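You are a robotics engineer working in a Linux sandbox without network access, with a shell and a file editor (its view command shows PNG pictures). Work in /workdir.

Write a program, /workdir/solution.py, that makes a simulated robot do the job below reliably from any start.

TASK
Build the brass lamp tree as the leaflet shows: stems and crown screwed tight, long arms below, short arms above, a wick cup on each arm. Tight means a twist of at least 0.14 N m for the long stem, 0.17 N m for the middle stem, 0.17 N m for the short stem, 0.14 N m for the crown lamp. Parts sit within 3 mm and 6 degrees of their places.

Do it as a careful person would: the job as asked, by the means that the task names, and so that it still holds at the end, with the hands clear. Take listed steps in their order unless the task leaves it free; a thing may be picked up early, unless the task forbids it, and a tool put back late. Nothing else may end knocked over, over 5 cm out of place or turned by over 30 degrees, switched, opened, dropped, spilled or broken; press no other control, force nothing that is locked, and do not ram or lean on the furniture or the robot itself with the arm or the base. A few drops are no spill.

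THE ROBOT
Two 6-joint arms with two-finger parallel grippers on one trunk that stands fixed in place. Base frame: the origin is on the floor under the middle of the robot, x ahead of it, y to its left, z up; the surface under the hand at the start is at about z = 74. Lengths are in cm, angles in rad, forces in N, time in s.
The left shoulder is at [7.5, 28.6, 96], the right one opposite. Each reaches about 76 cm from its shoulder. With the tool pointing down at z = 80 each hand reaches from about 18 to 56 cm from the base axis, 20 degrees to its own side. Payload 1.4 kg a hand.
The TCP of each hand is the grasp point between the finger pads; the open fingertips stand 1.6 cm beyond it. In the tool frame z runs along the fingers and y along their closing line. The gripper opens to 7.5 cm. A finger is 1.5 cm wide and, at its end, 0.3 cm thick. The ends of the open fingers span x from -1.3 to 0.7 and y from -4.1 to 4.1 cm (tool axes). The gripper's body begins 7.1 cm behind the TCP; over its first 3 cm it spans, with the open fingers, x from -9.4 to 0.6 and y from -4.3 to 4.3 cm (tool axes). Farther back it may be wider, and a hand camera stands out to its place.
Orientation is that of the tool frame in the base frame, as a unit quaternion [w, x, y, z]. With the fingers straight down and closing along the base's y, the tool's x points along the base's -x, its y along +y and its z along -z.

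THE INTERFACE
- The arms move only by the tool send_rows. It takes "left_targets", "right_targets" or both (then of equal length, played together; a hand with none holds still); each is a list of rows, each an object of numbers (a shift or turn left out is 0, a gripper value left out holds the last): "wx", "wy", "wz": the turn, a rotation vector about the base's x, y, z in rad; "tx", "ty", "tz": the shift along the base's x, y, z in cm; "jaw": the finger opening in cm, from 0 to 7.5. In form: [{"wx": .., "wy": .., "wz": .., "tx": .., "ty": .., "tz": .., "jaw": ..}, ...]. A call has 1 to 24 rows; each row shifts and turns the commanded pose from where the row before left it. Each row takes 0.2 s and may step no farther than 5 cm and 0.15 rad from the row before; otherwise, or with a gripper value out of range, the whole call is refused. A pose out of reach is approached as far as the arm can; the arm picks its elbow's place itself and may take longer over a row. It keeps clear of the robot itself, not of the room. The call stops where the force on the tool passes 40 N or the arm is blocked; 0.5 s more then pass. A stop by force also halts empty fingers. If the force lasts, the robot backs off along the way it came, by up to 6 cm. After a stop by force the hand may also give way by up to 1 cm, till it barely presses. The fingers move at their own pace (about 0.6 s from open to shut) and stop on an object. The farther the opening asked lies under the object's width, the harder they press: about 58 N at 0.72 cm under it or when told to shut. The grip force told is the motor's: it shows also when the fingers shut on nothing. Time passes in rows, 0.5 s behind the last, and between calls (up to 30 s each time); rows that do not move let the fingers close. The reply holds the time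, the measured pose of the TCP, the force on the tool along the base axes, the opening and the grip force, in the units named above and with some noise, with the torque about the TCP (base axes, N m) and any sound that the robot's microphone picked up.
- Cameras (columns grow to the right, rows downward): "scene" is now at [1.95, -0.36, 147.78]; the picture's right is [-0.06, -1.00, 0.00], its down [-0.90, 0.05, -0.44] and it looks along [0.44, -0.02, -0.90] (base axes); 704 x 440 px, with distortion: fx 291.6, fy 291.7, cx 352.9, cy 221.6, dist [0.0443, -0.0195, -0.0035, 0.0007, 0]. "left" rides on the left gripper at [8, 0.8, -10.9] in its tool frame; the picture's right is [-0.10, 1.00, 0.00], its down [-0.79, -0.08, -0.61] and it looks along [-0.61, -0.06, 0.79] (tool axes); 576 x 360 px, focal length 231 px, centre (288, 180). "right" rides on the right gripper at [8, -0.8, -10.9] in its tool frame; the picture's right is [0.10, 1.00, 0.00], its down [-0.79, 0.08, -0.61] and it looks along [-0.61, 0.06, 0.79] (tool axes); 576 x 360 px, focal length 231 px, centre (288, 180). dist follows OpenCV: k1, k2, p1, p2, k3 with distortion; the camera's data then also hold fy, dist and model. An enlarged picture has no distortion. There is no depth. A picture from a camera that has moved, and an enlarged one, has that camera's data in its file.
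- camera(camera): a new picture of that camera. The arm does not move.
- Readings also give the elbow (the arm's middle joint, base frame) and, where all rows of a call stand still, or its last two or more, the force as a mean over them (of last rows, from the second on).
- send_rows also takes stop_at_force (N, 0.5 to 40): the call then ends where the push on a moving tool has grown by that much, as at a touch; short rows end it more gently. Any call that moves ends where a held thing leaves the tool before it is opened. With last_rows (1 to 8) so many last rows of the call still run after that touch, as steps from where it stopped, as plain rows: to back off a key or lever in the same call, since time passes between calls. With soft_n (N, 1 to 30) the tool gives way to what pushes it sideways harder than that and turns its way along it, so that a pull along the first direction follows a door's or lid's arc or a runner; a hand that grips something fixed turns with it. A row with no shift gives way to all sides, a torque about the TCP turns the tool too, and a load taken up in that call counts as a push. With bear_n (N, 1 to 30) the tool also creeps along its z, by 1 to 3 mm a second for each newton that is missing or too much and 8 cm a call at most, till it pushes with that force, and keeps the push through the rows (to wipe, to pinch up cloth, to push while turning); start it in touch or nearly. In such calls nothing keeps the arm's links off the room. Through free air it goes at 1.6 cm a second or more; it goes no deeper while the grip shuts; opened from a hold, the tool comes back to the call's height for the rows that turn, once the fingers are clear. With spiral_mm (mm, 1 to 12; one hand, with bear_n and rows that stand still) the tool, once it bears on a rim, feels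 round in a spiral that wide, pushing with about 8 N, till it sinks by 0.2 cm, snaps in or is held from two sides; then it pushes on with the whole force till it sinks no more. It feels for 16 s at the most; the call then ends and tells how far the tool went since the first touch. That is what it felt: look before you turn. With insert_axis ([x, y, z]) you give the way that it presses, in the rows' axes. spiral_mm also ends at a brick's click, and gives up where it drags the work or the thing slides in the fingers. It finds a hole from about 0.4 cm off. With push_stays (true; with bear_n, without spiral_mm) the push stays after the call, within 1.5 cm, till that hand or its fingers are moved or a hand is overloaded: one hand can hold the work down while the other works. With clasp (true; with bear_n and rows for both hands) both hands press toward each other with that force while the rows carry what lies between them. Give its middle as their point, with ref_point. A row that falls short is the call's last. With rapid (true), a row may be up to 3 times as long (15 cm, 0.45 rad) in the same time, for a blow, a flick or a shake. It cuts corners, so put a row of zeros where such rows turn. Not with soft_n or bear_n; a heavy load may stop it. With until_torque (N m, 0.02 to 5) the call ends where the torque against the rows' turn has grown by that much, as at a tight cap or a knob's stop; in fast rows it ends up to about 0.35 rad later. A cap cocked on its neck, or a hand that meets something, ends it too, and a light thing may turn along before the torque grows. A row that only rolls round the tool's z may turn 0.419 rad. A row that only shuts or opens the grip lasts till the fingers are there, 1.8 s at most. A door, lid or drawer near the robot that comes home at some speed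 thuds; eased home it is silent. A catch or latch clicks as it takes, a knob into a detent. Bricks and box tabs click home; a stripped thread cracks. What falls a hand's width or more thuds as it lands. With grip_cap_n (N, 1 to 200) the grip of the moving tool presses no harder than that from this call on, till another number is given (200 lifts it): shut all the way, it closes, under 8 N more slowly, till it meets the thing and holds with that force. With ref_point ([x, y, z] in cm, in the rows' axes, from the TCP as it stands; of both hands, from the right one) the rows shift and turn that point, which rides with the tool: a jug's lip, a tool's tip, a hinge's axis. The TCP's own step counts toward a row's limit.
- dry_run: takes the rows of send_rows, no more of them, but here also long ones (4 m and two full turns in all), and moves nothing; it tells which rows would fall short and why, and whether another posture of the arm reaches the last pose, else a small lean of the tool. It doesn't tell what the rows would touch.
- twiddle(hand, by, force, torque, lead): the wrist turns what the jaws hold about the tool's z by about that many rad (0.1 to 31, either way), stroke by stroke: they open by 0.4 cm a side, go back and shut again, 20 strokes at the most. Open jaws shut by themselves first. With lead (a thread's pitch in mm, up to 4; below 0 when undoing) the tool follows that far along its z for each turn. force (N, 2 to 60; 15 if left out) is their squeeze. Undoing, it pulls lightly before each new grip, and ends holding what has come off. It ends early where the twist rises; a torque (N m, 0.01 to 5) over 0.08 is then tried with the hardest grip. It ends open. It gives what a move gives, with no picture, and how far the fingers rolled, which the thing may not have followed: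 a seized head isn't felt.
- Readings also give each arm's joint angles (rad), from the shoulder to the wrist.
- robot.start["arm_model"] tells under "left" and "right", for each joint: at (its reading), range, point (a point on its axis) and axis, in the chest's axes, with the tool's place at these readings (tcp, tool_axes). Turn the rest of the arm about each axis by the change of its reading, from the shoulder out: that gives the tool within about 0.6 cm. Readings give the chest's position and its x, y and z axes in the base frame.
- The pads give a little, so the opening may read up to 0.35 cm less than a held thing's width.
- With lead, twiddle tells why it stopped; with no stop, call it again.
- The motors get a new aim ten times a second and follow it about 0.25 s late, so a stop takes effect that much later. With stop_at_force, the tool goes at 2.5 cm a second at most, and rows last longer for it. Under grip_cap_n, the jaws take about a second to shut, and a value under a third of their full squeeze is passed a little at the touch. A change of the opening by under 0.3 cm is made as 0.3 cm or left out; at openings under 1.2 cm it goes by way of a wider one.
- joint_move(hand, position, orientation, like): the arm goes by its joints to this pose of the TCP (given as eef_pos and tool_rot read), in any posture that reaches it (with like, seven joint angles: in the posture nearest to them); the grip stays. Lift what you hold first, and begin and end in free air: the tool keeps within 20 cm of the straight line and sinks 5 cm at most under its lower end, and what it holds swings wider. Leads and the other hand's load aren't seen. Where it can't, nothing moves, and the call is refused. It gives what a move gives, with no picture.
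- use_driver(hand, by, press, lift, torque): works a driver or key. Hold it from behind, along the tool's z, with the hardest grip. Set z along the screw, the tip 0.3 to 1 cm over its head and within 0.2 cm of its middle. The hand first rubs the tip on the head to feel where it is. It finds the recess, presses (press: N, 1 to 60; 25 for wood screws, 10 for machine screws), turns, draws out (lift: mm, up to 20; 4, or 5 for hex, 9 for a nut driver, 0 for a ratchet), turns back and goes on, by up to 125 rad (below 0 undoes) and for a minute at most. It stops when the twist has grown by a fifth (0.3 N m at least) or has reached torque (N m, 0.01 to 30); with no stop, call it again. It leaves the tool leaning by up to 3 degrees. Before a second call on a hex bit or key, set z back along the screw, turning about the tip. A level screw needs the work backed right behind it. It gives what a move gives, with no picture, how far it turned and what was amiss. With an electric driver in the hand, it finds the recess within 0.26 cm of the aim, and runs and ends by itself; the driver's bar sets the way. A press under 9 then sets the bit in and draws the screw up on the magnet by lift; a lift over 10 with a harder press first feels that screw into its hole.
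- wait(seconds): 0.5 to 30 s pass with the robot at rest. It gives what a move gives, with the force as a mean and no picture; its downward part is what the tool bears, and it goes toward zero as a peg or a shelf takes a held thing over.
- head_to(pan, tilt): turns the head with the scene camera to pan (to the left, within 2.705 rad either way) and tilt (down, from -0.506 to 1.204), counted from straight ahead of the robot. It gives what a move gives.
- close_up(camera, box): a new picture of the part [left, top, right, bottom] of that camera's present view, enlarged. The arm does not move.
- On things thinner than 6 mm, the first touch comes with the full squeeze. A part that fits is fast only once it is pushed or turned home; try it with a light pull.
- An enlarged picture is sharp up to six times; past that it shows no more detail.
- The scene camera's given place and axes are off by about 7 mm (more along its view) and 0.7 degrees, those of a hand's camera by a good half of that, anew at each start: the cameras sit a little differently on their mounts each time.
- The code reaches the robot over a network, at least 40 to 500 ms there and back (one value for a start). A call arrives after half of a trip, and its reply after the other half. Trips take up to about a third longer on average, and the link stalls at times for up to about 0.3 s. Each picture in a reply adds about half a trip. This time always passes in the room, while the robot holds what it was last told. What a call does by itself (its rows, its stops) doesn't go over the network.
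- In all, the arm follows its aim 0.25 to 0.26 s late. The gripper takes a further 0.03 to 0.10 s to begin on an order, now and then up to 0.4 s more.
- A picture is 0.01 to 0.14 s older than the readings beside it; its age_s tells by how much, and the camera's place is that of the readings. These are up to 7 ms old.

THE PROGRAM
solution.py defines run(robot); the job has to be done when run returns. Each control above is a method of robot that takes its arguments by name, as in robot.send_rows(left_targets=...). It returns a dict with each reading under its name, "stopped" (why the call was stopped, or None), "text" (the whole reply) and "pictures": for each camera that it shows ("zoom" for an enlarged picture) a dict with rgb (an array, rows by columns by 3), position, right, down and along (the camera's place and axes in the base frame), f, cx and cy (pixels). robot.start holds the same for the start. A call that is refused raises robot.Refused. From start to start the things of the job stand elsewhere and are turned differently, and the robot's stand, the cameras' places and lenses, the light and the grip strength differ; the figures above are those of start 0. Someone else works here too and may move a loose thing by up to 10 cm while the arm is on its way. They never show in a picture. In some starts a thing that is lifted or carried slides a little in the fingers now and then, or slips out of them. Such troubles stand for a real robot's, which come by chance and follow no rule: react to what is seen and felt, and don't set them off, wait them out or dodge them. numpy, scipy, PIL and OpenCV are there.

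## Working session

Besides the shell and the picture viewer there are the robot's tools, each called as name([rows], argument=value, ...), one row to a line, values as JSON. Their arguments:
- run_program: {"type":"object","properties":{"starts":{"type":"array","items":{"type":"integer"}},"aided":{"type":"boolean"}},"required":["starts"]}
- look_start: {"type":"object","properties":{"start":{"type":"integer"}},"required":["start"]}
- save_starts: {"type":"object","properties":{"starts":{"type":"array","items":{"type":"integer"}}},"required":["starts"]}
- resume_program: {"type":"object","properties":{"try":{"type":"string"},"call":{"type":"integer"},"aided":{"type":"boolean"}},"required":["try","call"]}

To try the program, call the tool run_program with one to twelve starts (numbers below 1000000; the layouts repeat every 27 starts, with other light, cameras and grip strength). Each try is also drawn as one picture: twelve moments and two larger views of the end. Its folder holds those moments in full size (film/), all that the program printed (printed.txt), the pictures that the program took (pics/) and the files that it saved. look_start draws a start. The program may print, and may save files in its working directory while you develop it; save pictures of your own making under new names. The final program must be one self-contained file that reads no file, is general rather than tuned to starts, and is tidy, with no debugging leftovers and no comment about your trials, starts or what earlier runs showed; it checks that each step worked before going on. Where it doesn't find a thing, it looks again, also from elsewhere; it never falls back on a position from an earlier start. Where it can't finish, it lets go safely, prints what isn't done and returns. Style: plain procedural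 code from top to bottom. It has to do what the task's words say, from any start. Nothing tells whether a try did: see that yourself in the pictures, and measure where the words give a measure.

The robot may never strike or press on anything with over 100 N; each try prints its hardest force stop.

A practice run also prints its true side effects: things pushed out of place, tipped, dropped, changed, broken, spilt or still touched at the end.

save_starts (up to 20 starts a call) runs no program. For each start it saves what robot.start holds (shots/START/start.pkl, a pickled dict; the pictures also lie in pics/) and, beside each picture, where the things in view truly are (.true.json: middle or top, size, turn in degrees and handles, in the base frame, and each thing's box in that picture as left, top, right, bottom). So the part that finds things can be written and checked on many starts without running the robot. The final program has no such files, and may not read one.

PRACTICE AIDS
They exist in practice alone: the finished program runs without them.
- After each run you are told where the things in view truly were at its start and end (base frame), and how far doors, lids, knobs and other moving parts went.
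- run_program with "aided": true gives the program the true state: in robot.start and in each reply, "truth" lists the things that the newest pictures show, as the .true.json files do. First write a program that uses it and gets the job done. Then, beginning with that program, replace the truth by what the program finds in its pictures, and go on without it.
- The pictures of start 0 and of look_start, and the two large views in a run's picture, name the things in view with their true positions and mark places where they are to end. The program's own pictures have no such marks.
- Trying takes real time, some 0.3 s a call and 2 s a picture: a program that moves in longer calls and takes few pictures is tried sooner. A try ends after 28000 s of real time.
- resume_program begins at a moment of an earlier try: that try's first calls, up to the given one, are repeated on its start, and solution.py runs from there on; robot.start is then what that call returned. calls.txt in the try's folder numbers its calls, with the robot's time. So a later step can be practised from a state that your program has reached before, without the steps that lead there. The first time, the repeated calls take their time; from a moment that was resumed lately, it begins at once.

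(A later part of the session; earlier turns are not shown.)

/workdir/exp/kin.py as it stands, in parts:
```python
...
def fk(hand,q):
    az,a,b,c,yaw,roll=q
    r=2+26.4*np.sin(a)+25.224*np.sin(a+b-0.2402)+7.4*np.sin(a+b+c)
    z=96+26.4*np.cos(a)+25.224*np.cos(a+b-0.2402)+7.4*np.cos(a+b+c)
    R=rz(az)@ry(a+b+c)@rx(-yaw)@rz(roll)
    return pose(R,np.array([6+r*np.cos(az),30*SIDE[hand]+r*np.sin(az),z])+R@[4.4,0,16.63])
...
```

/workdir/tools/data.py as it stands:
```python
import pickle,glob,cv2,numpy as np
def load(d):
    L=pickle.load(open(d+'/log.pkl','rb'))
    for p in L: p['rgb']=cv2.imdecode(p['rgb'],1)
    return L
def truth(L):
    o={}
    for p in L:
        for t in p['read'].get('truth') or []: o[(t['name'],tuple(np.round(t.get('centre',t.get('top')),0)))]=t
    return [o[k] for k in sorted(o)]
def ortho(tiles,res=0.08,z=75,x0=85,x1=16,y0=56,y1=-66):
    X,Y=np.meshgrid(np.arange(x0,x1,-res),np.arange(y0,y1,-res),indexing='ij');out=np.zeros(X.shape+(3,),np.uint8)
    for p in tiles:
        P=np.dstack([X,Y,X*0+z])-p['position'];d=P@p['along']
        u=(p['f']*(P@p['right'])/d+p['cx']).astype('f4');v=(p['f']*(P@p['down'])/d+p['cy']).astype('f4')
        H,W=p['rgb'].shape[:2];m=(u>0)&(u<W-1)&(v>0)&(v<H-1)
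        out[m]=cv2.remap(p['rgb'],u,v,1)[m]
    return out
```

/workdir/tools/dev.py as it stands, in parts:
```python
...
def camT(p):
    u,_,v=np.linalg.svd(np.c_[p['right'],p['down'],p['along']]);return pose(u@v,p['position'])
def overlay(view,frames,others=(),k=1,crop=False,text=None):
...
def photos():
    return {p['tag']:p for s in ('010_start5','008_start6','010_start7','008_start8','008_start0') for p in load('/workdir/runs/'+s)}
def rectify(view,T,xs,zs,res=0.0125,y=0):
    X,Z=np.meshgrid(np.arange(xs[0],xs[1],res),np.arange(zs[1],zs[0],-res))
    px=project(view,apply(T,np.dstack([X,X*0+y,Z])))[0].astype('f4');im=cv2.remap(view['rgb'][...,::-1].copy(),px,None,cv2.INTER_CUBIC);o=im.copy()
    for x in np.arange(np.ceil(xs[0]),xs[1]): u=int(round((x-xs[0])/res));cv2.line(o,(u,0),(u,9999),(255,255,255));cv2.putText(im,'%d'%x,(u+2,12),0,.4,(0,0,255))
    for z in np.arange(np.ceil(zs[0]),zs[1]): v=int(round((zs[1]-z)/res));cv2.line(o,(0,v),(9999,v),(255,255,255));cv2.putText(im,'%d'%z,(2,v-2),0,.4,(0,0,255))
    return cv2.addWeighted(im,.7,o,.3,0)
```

```bash
cd /workdir; mkdir -p src; cat > src/10_base.py <<'E'
import os

os.environ.setdefault("OPENBLAS_NUM_THREADS", "1")

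import cv2
import numpy as np
from scipy.interpolate import CubicSpline
from scipy.spatial.transform import Rotation

cv2.setNumThreads(1)

TABLE = 74.0
SIDE = {"left": 1, "right": -1}
OTHER = {"left": "right", "right": "left"}
UP = np.array([0.0, 0.0, 1.0])


# ---------------------------------------------------------------- poses (4 x 4, or stacks of them)

def rot(vector):
    return cv2.Rodrigues(np.array(vector, float))[0]


def rotvec(R):
    return Rotation.from_matrix(R).as_rotvec()


def pose(R=None, at=(0, 0, 0)):
    R, at = np.eye(3) if R is None else R, np.asarray(at, float)
    T = np.zeros(np.broadcast_shapes(R.shape[:-2], at.shape[:-1]) + (4, 4))
    T[..., :3, :3], T[..., :3, 3], T[..., 3, 3] = R, at, 1
    return T


def shift(x, y, z):
    return pose(at=np.stack(np.broadcast_arrays(x, y, z), -1))


def turn(axis, angle):
    """A turn about x, y or z (axis 0, 1 or 2)."""
    i, j = (axis + 1) % 3, (axis + 2) % 3
    T = np.zeros(np.shape(angle) + (4, 4))
    T[..., axis, axis] = T[..., 3, 3] = 1
    T[..., i, i] = T[..., j, j] = np.cos(angle)
    T[..., j, i] = np.sin(angle)
    T[..., i, j] = -T[..., j, i]
    return T


def inverse(T):
    R = np.swapaxes(T[..., :3, :3], -1, -2)
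    return pose(R, -(R @ T[..., :3, 3:])[..., 0])


def apply(T, points):
    if T.ndim == 2:
        return np.asarray(points) @ T[:3, :3].T + T[:3, 3]
    return np.asarray(points) @ np.swapaxes(T[..., :3, :3], -1, -2) + T[..., None, :3, 3]


def moved(T, by):
    T = T.copy()
    T[..., :3, 3] += by
    return T


def nudged(T, step):
    """T shifted by step[:3] and turned about its own origin by step[3:]."""
    return pose(rot(step[3:]) @ T[:3, :3], T[:3, 3] + step[:3])


def difference(T, origin):
    """The step that nudges origin to T."""
    return np.r_[T[:3, 3] - origin[:3, 3], rotvec(T[:3, :3] @ origin[:3, :3].T)]


def norm(v):
    return np.sqrt(np.einsum("...i,...i", v, v))


def unit(v):
    v = np.asarray(v, float)
    return v / (norm(v)[..., None] + 1e-12)


def angle_between(a, b):
    return np.arccos(np.clip(np.sum(unit(a) * unit(b), -1), -1, 1))


def swing(a, b):
    """The least rotation that takes direction a to direction b."""
    return rot(unit(np.cross(a, b)) * angle_between(a, b))


def wrap(angle, period=2 * np.pi):
    return (angle + period / 2) % period - period / 2


E
cat > src/20_solids.py <<'E'
# ---------------------------------------------------------------- solids: outlines, edges and distances

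def outline_normals(outline):
    """Side vectors and outward normals of a closed outline."""
    sides = np.roll(outline, -1, 0) - outline
    sense = np.sign(np.sum(outline[:, 0] * sides[:, 1] - outline[:, 1] * sides[:, 0]))
    return sides, unit(sense * np.c_[sides[:, 1], -sides[:, 0]])


def fractions(length, spacing):
    count = max(1, int(round(length / spacing)))
    return (np.arange(count) + 0.5) / count


def edge_rows(points, tangent, normal_a, normal_b):
    return np.hstack(np.broadcast_arrays(points, tangent, normal_a, normal_b))


def lathe(profile, at=(0, 0, 0), spacing=0.14):
    """A turned solid; its profile (radius, height) runs from the axis round to the axis."""
    profile = np.array(profile, float)
    sides, normals = outline_normals(profile)
    edges, flanks = [], []
    for i, (r, z) in enumerate(profile):
        if r > 0:
            a = 2 * np.pi * fractions(2 * np.pi * r, spacing * max(1, r / 2))
            out = np.c_[np.cos(a), np.sin(a), 0 * a]
            faces = [n[0] * out + n[1] * UP for n in (normals[i - 1], normals[i])]
            edges.append(edge_rows(r * out + z * UP + at, np.cross(UP, out), *faces))
        if abs(normals[i, 0]) > 0.05 and r + sides[i, 0] / 2 > 0:
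            flanks += [np.r_[profile[i] + f * sides[i], normals[i]] for f in fractions(norm(sides[i]), spacing)]
    radius = profile[:, 0].max()
    return {"outline": profile, "at": np.array(at, float), "edges": np.vstack(edges), "flanks": np.array(flanks),
            "box": np.array([[-radius, -radius, profile[:, 1].min()], [radius, radius, profile[:, 1].max()]]) + at}


def plate(outline, y_from, y_to, spacing=0.14):
    """A flat solid with the outline (x, z) between two values of y."""
    outline = np.array(outline, float)
    corners, sides, normals = (np.insert(a, 1, 0, 1) for a in (outline, *outline_normals(outline)))
    across = np.array([0.0, 1.0, 0.0])
    edges = []
    for i, corner in enumerate(corners):
        along = corner + fractions(norm(sides[i]), spacing)[:, None] * sides[i]
        edges.append(edge_rows(along + y_from * across, unit(sides[i]), normals[i], -across))
        edges.append(edge_rows(along + y_to * across, unit(sides[i]), normals[i], across))
        ys = y_from + (y_to - y_from) * fractions(y_to - y_from, spacing)
        edges.append(edge_rows(corner + ys[:, None] * across, across, normals[i - 1], normals[i]))
    return {"outline": outline, "edges": np.vstack(edges),
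            "box": np.array([corners.min(0) + y_from * across, corners.max(0) + y_to * across])}


def block(xs, ys, zs, spacing=0.5):
    return plate([(xs[0], zs[0]), (xs[1], zs[0]), (xs[1], zs[1]), (xs[0], zs[1])], *ys, spacing)


def distance_table(solid):
    """Signed distances round a solid's outline, with the table's corner and cell size."""
    if "table" not in solid:
        outline = solid["outline"]
        cell = max(0.02, np.ptp(outline, axis=0).max() / 400)
        corner = outline.min(0) - 0.8
        inside = np.zeros(((np.ptp(outline, axis=0) + 1.6) / cell).astype(int)[::-1], np.uint8)
        for mirror in ((1, 1), (-1, 1)) if "at" in solid else ((1, 1),):
            cv2.fillPoly(inside, [np.round((outline * mirror - corner) / cell * 16).astype(np.int32)], 1, shift=4)
        depth, gap = (cv2.distanceTransform(m, cv2.DIST_L2, 0) for m in (inside, 1 - inside))
        solid["table"] = ((gap - np.maximum(depth - 1, 0)) * np.float32(cell), corner, cell)
    return solid["table"]


def solid_distance(solid, points):
    table, corner, cell = distance_table(solid)
    x, y, z = points[..., 0], points[..., 1], points[..., 2]
    if "at" in solid:
        x, z = np.sqrt((x - solid["at"][0]) ** 2 + (y - solid["at"][1]) ** 2), z - solid["at"][2]
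    u, v = (x - corner[0]) / cell + 0.5, (z - corner[1]) / cell + 0.5
    column, line = np.clip(u, 0, table.shape[1] - 1), np.clip(v, 0, table.shape[0] - 1)
    d = table[line.astype(int), column.astype(int)] + 0.9 * cell * np.sqrt((u - column) ** 2 + (v - line) ** 2)
    if "at" in solid:
        return d
    beside = np.maximum(solid["box"][0, 1] - y, y - solid["box"][1, 1])
    return np.where((d > 0) & (beside > 0), np.sqrt(d * d + beside * beside), np.maximum(d, beside))


def make_shape(solids, marks=()):
    """A rigid thing of several solids; marks are further edges on its faces."""
    boxes = np.array([s["box"] for s in solids])
    box = np.array([boxes[:, 0].min(0), boxes[:, 1].max(0)])
    return {"solids": solids, "edges": np.vstack([s["edges"] for s in solids] + list(marks)),
            "box": box, "middle": box.mean(0), "radius": norm(box[1] - box[0]) / 2}


def shape_distance(shape, points):
    return np.min([solid_distance(s, points) for s in shape["solids"]], 0)


def contour(shape, eye):
    """Points on the edges that face the eye, their tangents, and outward normals (zero on creases)."""
    points, tangents, a, b = np.split(shape["edges"], 4, 1)
    sight = unit(eye - points)
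    face_a, face_b = np.sum(a * sight, 1), np.sum(b * sight, 1)
    rim = face_a * face_b <= 0
    keep = rim | (np.sum(a * b, 1) < 0.55) & (np.minimum(face_a, face_b) > 0.08)
    found = [(points[keep], tangents[keep], ((a + b) * rim[:, None])[keep])]
    for solid in shape["solids"]:
        if "at" in solid:
            e = eye - solid["at"]
            r, z, nr, nz = solid["flanks"].T
            cosine = (r - nz * (e[2] - z) / nr) / (norm(e[:2]) + 1e-9)
            r, z, nr, nz, cosine = (c[abs(cosine) < 1, None] for c in (r, z, nr, nz, cosine))
            for sense in (1, -1):
                angle = np.arctan2(e[1], e[0]) + sense * np.arccos(cosine)
                out = np.hstack([np.cos(angle), np.sin(angle), 0 * angle])
                found.append((r * out + z * UP + solid["at"], nr * UP - nz * out, nr * out + nz * UP))
    return [np.vstack(column) for column in zip(*found)]


def hidden_by(shape, points, eye, margin):
    """Which points the shape, grown by margin, hides from the eye (all in its own frame)."""
    hidden = np.zeros(len(points), bool)
    sight = eye - points + 1e-9
    for solid in shape["solids"]:
        a, b = (solid["box"][0] - margin - points) / sight, (solid["box"][1] + margin - points) / sight
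        enter, leave = np.maximum(np.minimum(a, b).max(1), 0), np.minimum(np.maximum(a, b).min(1), 1)
        i = np.flatnonzero((enter < leave) & ~hidden)
        if len(i):
            steps = enter[i, None] + (leave - enter)[i, None] * np.linspace(0.02, 0.98, 20) ** 1.3
            hidden[i] = solid_distance(solid, points[i, None] + steps[..., None] * sight[i, None]).min(1) < margin
    return hidden


E
cat > src/40_fit.py <<'E'
# ---------------------------------------------------------------- fitting shapes to the edges in pictures
# A frame is a dict with its pose "T" in its "parent" frame (or the room) and perhaps a "shape".
# A view is a picture with its pinhole figures and the frame of its camera.

def placed(frame):
    return frame["T"] if frame.get("parent") is None else placed(frame["parent"]) @ frame["T"]


def lineage(frame):
    return [] if frame is None else [frame] + lineage(frame.get("parent"))


def middle(frame):
    return apply(placed(frame), frame["shape"]["middle"])


def make_view(picture, camera):
    return {"rgb": picture["rgb"], "f": picture["f"], "centre": np.array([picture["cx"], picture["cy"]]) - 0.5,
            "camera": camera, "levels": {}}


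def project(view, points):
    """Pixels and depths of points of the room."""
    local = apply(inverse(placed(view["camera"])), points)
    depth = np.maximum(local[..., 2], 0.1)
    return view["f"] * local[..., :2] / depth[..., None] + view["centre"], depth


def in_picture(view, pixels, border=2):
    return np.all((pixels > border) & (pixels < np.array(view["rgb"].shape[1::-1]) - 1 - border), -1)


def hidden_from(eye, points, frames, margin=0.08):
    hidden = np.zeros(len(points), bool)
    if not len(points):
        return hidden
    centre = points.mean(0)
    reach, sight = norm(points - centre).max(), unit(eye - centre)
    for frame in frames:
        offset = middle(frame) - centre
        if norm(offset - sight * max(offset @ sight, 0)) < reach + frame["shape"]["radius"]:
            back = inverse(placed(frame))
            hidden[~hidden] = hidden_by(frame["shape"], apply(back, points[~hidden]), apply(back, eye), margin)
    return hidden


def visible_edges(view, frame, others, most=420):
    """The contour of a frame's shape, as far as the view shows it."""
    T, eye = placed(frame), placed(view["camera"])[:3, 3]
    local_eye = apply(inverse(T), eye)
    points, tangents, outward = contour(frame["shape"], local_eye)
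    room = apply(T, points)
    across_sight = norm(np.cross(tangents, unit(local_eye - points))) > 0.3
    keep = np.flatnonzero(in_picture(view, project(view, room)[0]) & across_sight)
    keep = keep[::1 + len(keep) // (2 * most)]
    keep = keep[~hidden_by(frame["shape"], points[keep], local_eye, -0.025)]
    keep = keep[~hidden_from(eye, room[keep], [o for o in others if o is not frame])]
    return points[keep], tangents[keep], outward[keep]


def edge_geometry(view, frame, edges):
    """Room points, pixels and picture normals of edges, and how a shift in the room moves them."""
    T, camera = placed(frame), placed(view["camera"])
    relative = inverse(camera) @ T
    local = apply(relative, edges[0])
    plane = np.cross(local, edges[1] @ relative[:3, :3].T)
    plane[np.sum(plane * (edges[2] @ relative[:3, :3].T), 1) < 0] *= -1
    plane /= norm(plane[:, :2])[:, None] + 1e-12
    scale = view["f"] / np.maximum(local[:, 2:], 0.1)
    return apply(T, edges[0]), scale * local[:, :2] + view["centre"], plane[:, :2], scale * plane @ camera[:3, :3].T


def colours_at(view, pixels, step):
    """Colours at pixels (rows by columns by 2), from a copy of the picture as coarse as step."""
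    level = int(np.clip(np.log2(max(step, 1)) + 0.4, 0, 4))
    levels = view["levels"]
    for k in range(level + 1):
        if k not in levels:
            levels[k] = cv2.pyrDown(levels[k - 1]) if k else cv2.GaussianBlur(view["rgb"], (0, 0), 0.6)
    where = (pixels / 2 ** level).astype(np.float32)
    return cv2.remap(levels[level], where, None, cv2.INTER_LINEAR, borderMode=cv2.BORDER_REPLICATE).astype(np.float32)


def yellowness(rgb):
    """About 0.7 on brass, 0.35 on wood and 0 on the table, the leaflet and the robot."""
    warm = (rgb[..., 0] + rgb[..., 1]) / 2
    return (warm - rgb[..., 2]) / (warm + 6)


def contrast(a, b):
    change = a - b
    grey = (change[..., 0] + change[..., 1] + change[..., 2]) / 3
    brightness = (a[..., 1] + b[..., 1]) / 2
    return np.sqrt((grey ** 2 + 1.5 * norm(change - grey[..., None]) ** 2) * 100 / (brightness + 20))


def edge_strength(inner, outer, along, is_rim):
    """0 to 1: how much two colours look like the two sides of an edge; a rim is yellower within."""
    strength = np.maximum(contrast(inner, outer) - 0.8 * along - 1.5, 0)
    fall = np.clip((yellowness(inner) - yellowness(outer)) / 0.15, -1, 1)
    return strength / (strength + 10) * (0.65 + 0.35 * fall * is_rim)


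def edge_candidates(view, pixels, normals, is_rim, spread):
    """Offsets along each normal at which the picture has an edge, and those edges' strengths."""
    step = max(1.0, spread / 2.5)
    offsets = np.arange(-9, 10) * step
    line = pixels[:, None] + offsets[:, None] * normals[:, None]
    sideways = (normals[:, ::-1] * [step, -step])[:, None]
    one, two = colours_at(view, line + sideways, step), colours_at(view, line - sideways, step)
    colour = (one + two + colours_at(view, line, step)) / 3
    slope = norm(colour[:, 2:] - colour[:, :-2])
    before, here, after = slope[:, :-2], slope[:, 1:-1], slope[:, 2:]
    strength = edge_strength(colour[:, 1:-3], colour[:, 3:-1], contrast(one, two)[:, 2:-2], is_rim[:, None])
    strength *= (here >= before) & (here > after)
    fine = np.clip(0.5 * (after - before) / np.maximum(2 * here - before - after, 1e-6), -0.5, 0.5)
    best = np.argsort(-strength, 1)[:, :4]
    return np.take_along_axis(offsets[2:-2] + fine * step, best, 1), np.take_along_axis(strength, best, 1)


def belief(frame, shift_sigma, turn_sigma):
    """A frame set free for fitting, with how far it may lie from its present pose (parent's axes)."""
    return frame, frame["T"].copy(), np.diag(1 / np.r_[np.ones(3) * shift_sigma, np.ones(3) * turn_sigma] ** 2)


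def fit(pairs, beliefs, others=(), spreads=(0.2, 0.1, 0.05, 0.02)):
    """Moves the freed frames until the shapes lie on the pictures' edges.

    pairs are (view, frame); spreads are the search widths in cm, pass by pass. Returns for each pair the
    share of its visible contour that met an edge and the number of its points, and the poses' covariance.
    """
    index = {id(frame): 6 * k for k, (frame, _, _) in enumerate(beliefs)}
    size = 6 * len(beliefs)
    for spread in spreads:
        terms = []
        for k, (view, frame) in enumerate(pairs):
            edges = visible_edges(view, frame, others)
            if len(edges[0]) >= 6:
                _, pixels, normals, gain = edge_geometry(view, frame, edges)
                width = max(0.8, spread * np.median(norm(gain)))
                found = edge_candidates(view, pixels, normals, norm(edges[2]) > 0, width)
                terms.append((k, edges, pixels, width, *found))
        shares, counts = np.zeros(len(pairs)), np.zeros(len(pairs))
        for narrowing in (1.0, 0.8, 0.6):
            hessian, gradient = np.zeros((size, size)), np.zeros(size)
            for frame, expected, information in beliefs:
                part = slice(index[id(frame)], index[id(frame)] + 6)
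                hessian[part, part] += information
                gradient[part] += information @ difference(expected, frame["T"])
            for k, edges, first_pixels, width, offsets, strengths in terms:
                view, frame = pairs[k]
                points, pixels, normals, gain = edge_geometry(view, frame, edges)
                errors = offsets - np.sum((pixels - first_pixels) * normals, 1)[:, None]
                odds = strengths ** 2 * np.exp(-0.5 * (errors / max(width * narrowing, 0.7)) ** 2)
                total = odds.sum(1)
                trust = total / (total + 0.03)
                shares[k], counts[k] = trust.mean(), len(trust)
                error = (odds * errors).sum(1) / (total + 1e-9)
                weight = trust / max(width * 0.7, 1.0) ** 2 / max(1, len(trust) / 120)
                blocks, columns = [], []
                moving, watching = lineage(frame), lineage(view["camera"])
                for sign, chain, shared in ((1, moving, watching), (-1, watching, moving)):
                    for link in chain:
                        if id(link) in index and not any(link is s for s in shared):
                            axes = np.eye(3) if link.get("parent") is None else placed(link["parent"])[:3, :3]
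                            lever = np.cross(points - placed(link)[:3, 3], gain)
                            blocks += [sign * gain @ axes, sign * lever @ axes]
                            columns += range(index[id(link)], index[id(link)] + 6)
                if blocks:
                    J = np.hstack(blocks)
                    hessian[np.ix_(columns, columns)] += J.T @ (J * weight[:, None])
                    gradient[columns] += J.T @ (weight * error)
            step = np.linalg.solve(hessian, gradient)
            for frame, _, _ in beliefs:
                frame["T"] = nudged(frame["T"], step[index[id(frame)]:][:6])
    return shares, counts, np.linalg.inv(hessian)


def likely_shifts(view, frames, others, reach, count=2):
    """Shifts in the room, across the line of sight and within reach, that bring the frames onto edges."""
    found = [(frame, visible_edges(view, frame, others, 150)) for frame in frames]
    if sum(len(edges[0]) for _, edges in found) < 12:
        return [np.zeros(3)]
    points, pixels, normals, _ = (np.vstack(c) for c in zip(*[edge_geometry(view, f, e) for f, e in found]))
    is_rim = np.concatenate([norm(edges[2]) > 0 for _, edges in found])
    scale = view["f"] / np.median(project(view, points)[1])
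    step = max(1.0, scale * max(0.07, reach / 22))
    span = int(reach * scale / step) + 1
    corner = pixels.min(0) - (span + 2) * step
    cells = np.round((pixels - corner) / step).astype(int)
    grid = corner + step * np.dstack(np.meshgrid(*(np.arange(n + span + 3) for n in cells.max(0))))
    sector = np.round(np.arctan2(normals[:, 1], normals[:, 0]) / (np.pi / 6)).astype(int) % 12
    around = [colours_at(view, grid + step * np.array([np.cos(a), np.sin(a)]), step) for a in np.arange(12) * np.pi / 6]
    score = np.zeros((2 * span + 1, 2 * span + 1), np.float32)
    for k in np.unique(sector):
        along = contrast(around[(k + 3) % 12], around[k - 3])
        both = edge_strength(around[k - 6], around[k], along, np.array([0, 1], np.float32)[:, None, None])
        for (u, v), rim in zip(cells[sector == k], is_rim[sector == k]):
            score += both[int(rim), v - span:v + span + 1, u - span:u + span + 1]
    score = cv2.GaussianBlur(score, (0, 0), 0.7)
    peaks = np.argwhere((score == cv2.dilate(score, np.ones((5, 5)))) & (score >= 0.75 * score.max()))
    peaks = sorted(peaks, key=lambda p: -score[p[0], p[1]])[:count]
    return [placed(view["camera"])[:3, :2] @ (p[::-1] - span) * step / scale for p in peaks]


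E
cat > /tmp/a.py <<'E'
exec(open('/workdir/tools/dev.py').read())
P=photos()
def back(v,px,z):
    T=placed(v['camera']);d=np.c_[(np.array(px,float)-v['centre'])/v['f'],np.ones(len(px))]@T[:3,:3].T
    return T[:3,3]+d*((z-T[2,3])/d[:,2])[:,None]
for t,x0,L,px in (('larm',0,7.4,[(200,79),(466,124),(484,142),(468,216),(447,230),(286,205),(282,229),(233,223),(205,272),(191,335),(212,425),(272,530),(315,610),(326,675),(305,740),(250,790),(195,815),(170,810),(178,757),(228,722),(251,660),(222,572),(152,470),(112,380),(105,305),(132,210),(195,124),(135,765),(54,760)]),
  ('sarm',550,4.6,[(665,89),(1031,99),(1058,115),(1056,220),(1028,241),(806,237),(805,269),(726,268),(700,295),(690,330),(715,385),(800,470),(890,565),(921,655),(900,730),(855,775),(810,799),(775,795),(772,712),(800,685),(811,650),(775,592),(680,505),(595,410),(569,320),(600,225),(667,148),(715,735),(592,735)])):
    v=make_view(P[t],{'T':camT(P[t])});px=(np.array(px)-[x0,0]+.5)/2.5-.5+[180,0]
    X=back(v,px,74.6)
    for it in range(3):
        ez=unit(X[0]-X[1]);o=(X[2]+X[3])/2;o=o+ez*((X[5]-o)@ez);d=X[-2]-o;ex=unit(d-ez*(d@ez));s=L/(d@ex)
        Q=np.c_[(X-o)@ex,(X-o)@ez]*s;z=74.46+Q[:,0]/L*0.5;z[-2:]-=.23
        X=back(v,px,z)
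    print(t,s,[tuple(map(float,q)) for q in Q.round(2)])
# gripper
ims=[]
for t,R,xs,y in (('grip3',np.eye(4),(-15,12),0),('grip1',turn(2,-np.pi/2),(-9,9),0),('grip4',turn(2,-np.pi/2),(-7,7),0)):
    p=P[t];v=make_view(p,{'T':camT(p)});sys.path.insert(0,'/workdir/exp');import kin
    ims.append(rectify(v,kin.fk('right',p['q'])@R,xs,(-24,3),0.04,y))
cv2.imwrite('/workdir/pics/m.png',np.hstack(ims))
E
python3 /tmp/a.py
```

```text
larm 1.0215525560033047 [(-0.47, 0.94), (-0.47, -1.59), (-0.34, -1.79), (0.34, -1.77), (0.5, -1.59), (0.52, 0.0), (0.75, 0.01), (0.76, 0.49), (1.27, 0.71), (1.92, 0.79), (2.84, 0.48), (3.92, -0.3), (4.82, -0.91), (5.64, -1.15), (6.56, -1.04), (7.38, -0.47), (7.85, 0.16), (7.83, 0.47), (7.04, 0.45), (6.45, -0.09), (5.57, -0.26), (4.51, 0.19), (3.43, 1.06), (2.51, 1.55), (1.75, 1.68), (0.79, 1.48), (-0.08, 0.95), (7.4, 0.96), (7.48, 1.95)]
sarm 1.0315203565114868 [(-0.45, 0.9), (-0.45, -1.53), (-0.35, -1.71), (0.35, -1.71), (0.5, -1.52), (0.52, 0.0), (0.74, 0.01), (0.75, 0.56), (0.94, 0.75), (1.2, 0.84), (1.6, 0.68), (2.23, 0.1), (2.96, -0.54), (3.71, -0.76), (4.36, -0.59), (4.78, -0.23), (5.0, 0.13), (4.98, 0.4), (4.23, 0.39), (3.99, 0.17), (3.69, 0.07), (3.21, 0.33), (2.52, 0.99), (1.81, 1.55), (1.15, 1.68), (0.47, 1.41), (-0.06, 0.91), (4.6, 0.87), (4.63, 1.84)]
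```

View /workdir/pics/m.png

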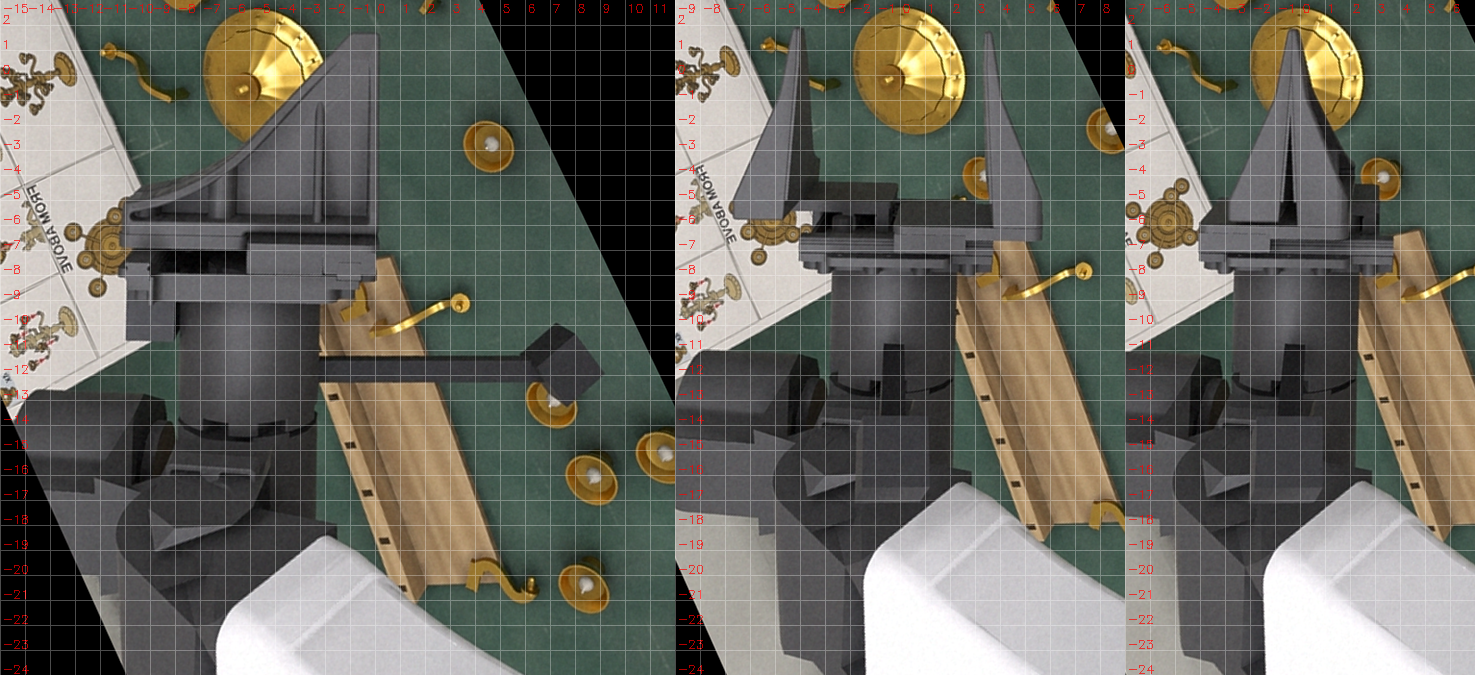

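```bash
cd /workdir; cat > tools/shapefit.py <<'E'
exec(open('/workdir/tools/dev.py').read())
from scipy.spatial import cKDTree
def shapefit(build,th,obs,fixed=(),sig=0.08,rounds=(0.08,0.05,0.03,0.02,0.015),tilt=0.05):
    th=np.array(th,float);th0=th.copy();free=[i for i in range(len(th)) if i not in fixed];n=len(free)
    T0=[f['T'].copy() for v,f in obs]
    for sp in rounds:
        sh=build(th);M=[]
        for v,f in obs:
            f['shape']=sh;e=visible_edges(v,f,f.get('others',[]),2000);_,px,nr,g=edge_geometry(v,f,e);w=max(.8,sp*np.median(norm(g)))
            off,st=edge_candidates(v,px,nr,norm(e[2])>0,w);o=st**2*np.exp(-.5*(off/w)**2);k=o.argmax(1);i=np.arange(len(k));ok=o[i,k]>.04
            M.append(((px+nr*off[i,k][:,None])[ok],e[0][ok],e[1][ok],nr[ok],w))
        def res(sh,k,T):
            v,f=obs[k];m,P0,t0,n0,w=M[k];c=contour(sh,apply(inverse(f['T']),placed(v['camera'])[:3,3]))
            j=cKDTree(np.c_[c[0],abs(c[1])*.15]).query(np.c_[P0,abs(t0)*.15])[1]
            _,px,nr,_=edge_geometry(v,{'T':T},[a[j] for a in c]);return np.sum((m-px)*nr,1)*np.sign(np.sum(nr*n0,1))/w
        r0=[res(sh,k,f['T']) for k,(v,f) in enumerate(obs)];r=np.concatenate(r0);J=np.zeros((len(r),n+6*len(obs)))
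        for a,i in enumerate(free):
            t=th.copy();t[i]+=1e-5;s=build(t);J[:,a]=(np.concatenate([res(s,k,f['T']) for k,(v,f) in enumerate(obs)])-r)/1e-5
        o=0
        for k,(v,f) in enumerate(obs):
            for a in range(6): J[o:o+len(r0[k]),n+6*k+a]=(res(sh,k,nudged(f['T'],np.eye(6)[a]*1e-5))-r0[k])/1e-5
            o+=len(r0[k])
        w=1/(1+(r/.7)**2)*(abs(J[:,:n]).max(1)<400)
        pr=np.r_[[1/sig**2]*n,np.tile([.5,.5,.5,1/tilt**2,1/tilt**2,100],len(obs))];e=np.r_[(th-th0)[free],np.concatenate([difference(f['T'],T) for (v,f),T in zip(obs,T0)])]
        d=-np.linalg.solve(J.T@(J*w[:,None])+np.diag(pr),J.T@(w*r)+pr*e);th[free]+=d[:n]
        for k,(v,f) in enumerate(obs): f['T']=nudged(f['T'],d[n+6*k:][:6])
    for v,f in obs: f['shape']=build(th)
    return th
E
cat > src/30_shapes.py <<'E'
# ---------------------------------------------------------------- the kit and the hands, in cm

def turned(*profile):
    return make_shape([lathe([(0, profile[0][1]), *profile, (0, profile[-1][1])])])


def hub_shape(radius, slots, slot_radius, length=0.52, width=0.28, bore=0.41):
    """A disc with a bore and with slots that run right through it."""
    rectangle = np.array([(-length, -width), (length, -width), (length, width), (-length, width)]) + [slot_radius, 0]
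    marks = []
    for k in range(slots):
        for z, face in ((0, -UP), (1.8, UP)):
            corners = apply(turn(2, 2 * np.pi * k / slots), np.insert(rectangle, 2, z, 1))
            for corner, side in zip(corners, np.roll(corners, -1, 0) - corners):
                marks.append(edge_rows(corner + fractions(norm(side), 0.12)[:, None] * side, unit(side), face, face))
    return make_shape([lathe([(bore, 0), (radius, 0), (radius, 1.8), (bore, 1.8)])], marks)


def arm_shape(reach, under, over, half=0.25, tab=0.48, deep=1.7, disc=0.9, pin=0.29, top=1.85):
    """A flat S with a tab that points down under the origin, and a pin that points up at x = reach."""
    def curve(points):
        run = np.r_[0, np.cumsum(norm(np.diff(points, axis=0)))]
        return CubicSpline(run, points)(np.linspace(0, run[-1], int(reach * 4)))

    root = [(-tab, 0.9), (-tab, 0.17 - deep), (0.12 - tab, -deep), (tab - 0.12, -deep), (tab, 0.17 - deep), (tab, 0),
            (under[0][0], 0)]
    holder = [(0, disc - 0.45), (0.42, disc - 0.45), (0.75, disc - 0.22), (0.75, disc), (pin, disc), (pin, top - 0.1),
              (pin - 0.1, top), (0, top)]
    return make_shape([plate([*root, *curve(under), *curve(over)], -half, half), lathe(holder, (reach, 0, 0), 0.1)])


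E
cat > /tmp/a.py <<'E'
exec(open('/workdir/tools/shapefit.py').read())
P=photos();ims=[]
def init(tag,sh,c,Rs):
    v=make_view(P[tag],{'T':camT(P[tag])});best=[]
    for R in Rs:
        f={'shape':sh,'T':moved(R,np.array(c)-apply(R,sh['middle']))}
        f['T']=moved(f['T'],likely_shifts(v,[f],[],2.5)[0])
        s,n,_=fit([(v,f)],[belief(f,.7,[.05,.05,.2])],spreads=(.3,.2,.15,.1,.07));best.append((s[0],f))
    return v,max(best,key=lambda b:b[0])[1]
up=[np.eye(4)];Y=np.arange(0,6.28,.3)
lie=lambda t:[turn(2,y)@turn(1,np.radians(t)) for y in Y]
def prof(p,fix,views,ties=()):
    p=np.array(p,float).ravel()
    def full(t):
        t=t.copy()
        for i in range(2,len(t)):
            if p[i]==p[i-2]: t[i]=t[i-2]
        return t.reshape(-1,2)
    b=lambda t:turned(*full(t));obs=[init(t,b(p),c,R) for t,c,R in views]
    th=shapefit(b,p,obs,[i for i in range(len(p)) if p[i] in fix or p[i]==0])
    print(views[0][0],[tuple(map(float,q)) for q in full(th).round(2)]);ims.extend(overlay(v,[f],crop=15) for v,f in obs)
prof([(1.1,0),(1.1,.4),(.9,.7),(.91,1.7),(1.35,2.6),(1.4,3.4),(1.33,4.1),(.8,5.65),(1.1,6.1),(1.1,6.6),(.38,6.6),(.38,9.1),(.3,9.2)],[9.2],[('long',[31.1,22.3,75.3],lie(96))])
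prof([(1.1,0),(1.1,.4),(.9,.7),(.91,1.5),(1.15,2.25),(1.2,2.9),(1.14,3.5),(.8,4.65),(1.1,5.1),(1.1,5.6),(.38,5.6),(.38,8.1),(.3,8.2)],[8.2],[('mid',[45.7,14.7,75.2],lie(93))])
prof([(1.1,0),(1.1,.4),(.9,.7),(.95,1.3),(1.02,2.3),(.8,2.85),(1.1,3.3),(1.1,3.8),(.38,3.8),(.38,4.5),(.3,4.6)],[4.6],[('short',[46.4,28,75.1],lie(88))])
prof([(1.1,0),(1.1,.25),(.8,.55),(.8,1.2),(1.4,1.3),(2.0,2.4),(1.88,2.4),(1.4,1.5),(.55,1.5),(.55,1.9),(.15,2.4),(.05,2.9)],[2.0],[('cups',[53.7,-50,75.4],up),('cupt',[36.8,-33.7,75.4],up)])
prof([(1.1,0),(1.1,.5),(.95,1.2),(2.2,1.7),(2.8,2.7),(2.64,2.7),(2.1,1.9),(.4,1.8),(.4,3.3),(.72,3.75),(.2,4.5),(.36,4.8),(.02,5.5)],[2.8],[('crowns_w',[53.5,43,76.7],up),('crowns',[53.5,43,76.7],up),('crownt',[33.2,7.4,76.7],up)])
prof([(6,0),(6,.5),(5.4,1.1),(4.6,1.5),(1.2,3.3),(1.2,4),(.38,4),(.38,4.7),(.3,4.8)],[6],[('foots',[57.5,-5,76.4],up),('foott',[57.5,-5,76.4],up)])
for r,n,views in ((2.6,4,[('hub4',[42.8,24.7,74.9]),('hub4s',[42.8,24.7,74.9])]),(2.4,3,[('hub3',[55.5,23.1,74.9]),('hub3t',[37.1,13.2,74.9])])):
    b=lambda t:hub_shape(r,n,*t);p=[1.65,.5,.28,.41];obs=[init(t,b(p),c,[turn(2,y) for y in np.arange(0,2.1,.15)]) for t,c in views]
    print(n,shapefit(b,p,obs));ims.extend(overlay(v,[f],crop=15) for v,f in obs[:1])
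flat=[turn(2,y)@turn(0,s*np.pi/2)@turn(2,s*.08) for y in Y for s in (1,-1)]
for L,un,ov,views in ((7.4,[(0.75,0.49),(1.27,0.71),(1.92,0.79),(2.84,0.48),(3.92,-0.3),(4.82,-0.91),(5.64,-1.15),(6.56,-1.04),(7.38,-0.5),(7.85,0.13)],[(7.83,0.45),(7.04,0.45),(6.45,-0.09),(5.57,-0.26),(4.51,0.19),(3.43,1.06),(2.51,1.55),(1.75,1.68),(0.79,1.48),(-0.08,0.9)],[('larm',[56.6,-44.5,74.5],flat),('larmu',[45.9,-14.8,75.4],lie(6))]),
  (4.6,[(0.75,0.56),(0.94,0.75),(1.2,0.84),(1.6,0.68),(2.23,0.1),(2.96,-0.54),(3.71,-0.76),(4.36,-0.59),(5.0,0.13)],[(4.98,.45),(4.27,0.45),(3.99,0.17),(3.69,0.07),(3.21,0.33),(2.52,0.99),(1.81,1.55),(1.15,1.68),(0.47,1.41),(-0.06,0.9)],[('sarm',[56.2,-46.6,74.5],flat),('sarmu',[44.8,-40.6,75.2],lie(15))])):
    ov=ov[1:];p=np.r_[np.ravel(un+ov),.25,.48,1.7,.9,.29,1.85];k=len(un)
    b=lambda t:arm_shape(L,t[:-6].reshape(-1,2)[:k],t[:-6].reshape(-1,2)[k:],*t[-6:])
    obs=[init(t,b(p),c,R) for t,c,R in views];th=shapefit(b,p,obs,sig=.05)
    q=[tuple(map(float,q)) for q in th[:-6].reshape(-1,2).round(2)];print(L,q[:k],q[k:],th[-6:]);ims.extend(overlay(v,[f],crop=15) for v,f in obs)
rows=[[]]
for i in ims:
    if sum(j.shape[1] for j in rows[-1])+i.shape[1]>1600: rows.append([])
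    rows[-1].append(cv2.copyMakeBorder(i,0,360-i.shape[0],0,0,0))
grid([np.hstack(r) for r in rows],1,'/workdir/pics/m.png')
E
time timeout 550 python3 /tmp/a.py
```

```text
long [(1.06, 0.0), (1.06, 0.4), (0.89, 0.66), (0.9, 1.73), (1.4, 2.6), (1.41, 3.42), (1.33, 4.04), (0.77, 5.6), (1.1, 6.05), (1.1, 6.52), (0.33, 6.52), (0.33, 9.1), (0.37, 9.2)]
mid [(1.06, 0.0), (1.06, 0.35), (0.89, 0.67), (0.88, 1.6), (1.16, 2.31), (1.21, 2.9), (1.15, 3.46), (0.79, 4.59), (1.1, 4.97), (1.1, 5.45), (0.39, 5.45), (0.39, 8.11), (0.33, 8.2)]
short [(1.07, 0.0), (1.07, 0.37), (0.91, 0.67), (0.91, 1.32), (1.02, 2.35), (0.81, 2.77), (1.11, 3.2), (1.11, 3.71), (0.37, 3.71), (0.37, 4.47), (0.28, 4.6)]
cups [(0.98, 0.0), (0.98, 0.24), (0.69, 0.52), (0.69, 1.19), (1.45, 1.43), (2.0, 2.54), (1.94, 2.54), (1.43, 1.71), (0.54, 1.71), (0.54, 1.94), (0.14, 2.46), (0.06, 2.96)]
crowns_w [(1.01, 0.0), (1.01, 0.49), (0.92, 1.22), (2.22, 1.74), (2.8, 2.8), (2.77, 2.8), (2.08, 1.91), (0.42, 1.73), (0.42, 3.29), (0.77, 3.82), (0.28, 4.4), (0.39, 4.71), (0.01, 5.57)]
foots [(6.0, 0.0), (6.0, 0.56), (5.4, 1.09), (4.58, 1.47), (1.27, 3.31), (1.27, 3.94), (0.4, 3.94), (0.4, 4.71), (0.4, 4.76)]
4 [1.65  0.5   0.28  0.416]
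3 [1.65  0.5   0.28  0.418]
7.4 [(0.73, 0.48), (1.27, 0.72), (1.92, 0.78), (2.8, 0.41), (3.87, -0.37), (4.8, -0.95), (5.64, -1.17), (6.54, -0.99), (7.33, -0.44), (7.85, 0.13)] [(6.98, 0.46), (6.43, -0.06), (5.59, -0.29), (4.53, 0.21), (3.42, 1.04), (2.5, 1.52), (1.75, 1.66), (0.79, 1.47), (-0.09, 0.93)] [0.256 0.484 1.724 0.884 0.3   1.859]
4.6 [(0.72, 0.56), (0.94, 0.75), (1.21, 0.86), (1.61, 0.68), (2.23, 0.1), (2.95, -0.56), (3.7, -0.79), (4.36, -0.59), (5.03, 0.13)] [(4.26, 0.47), (3.99, 0.18), (3.7, 0.05), (3.2, 0.32), (2.53, 1.0), (1.81, 1.56), (1.15, 1.7), (0.45, 1.44), (-0.09, 0.91)] [0.25  0.484 1.742 0.807 0.292 1.833]
real	0m11.704s
user	0m11.006s
sys	0m0.161s
```

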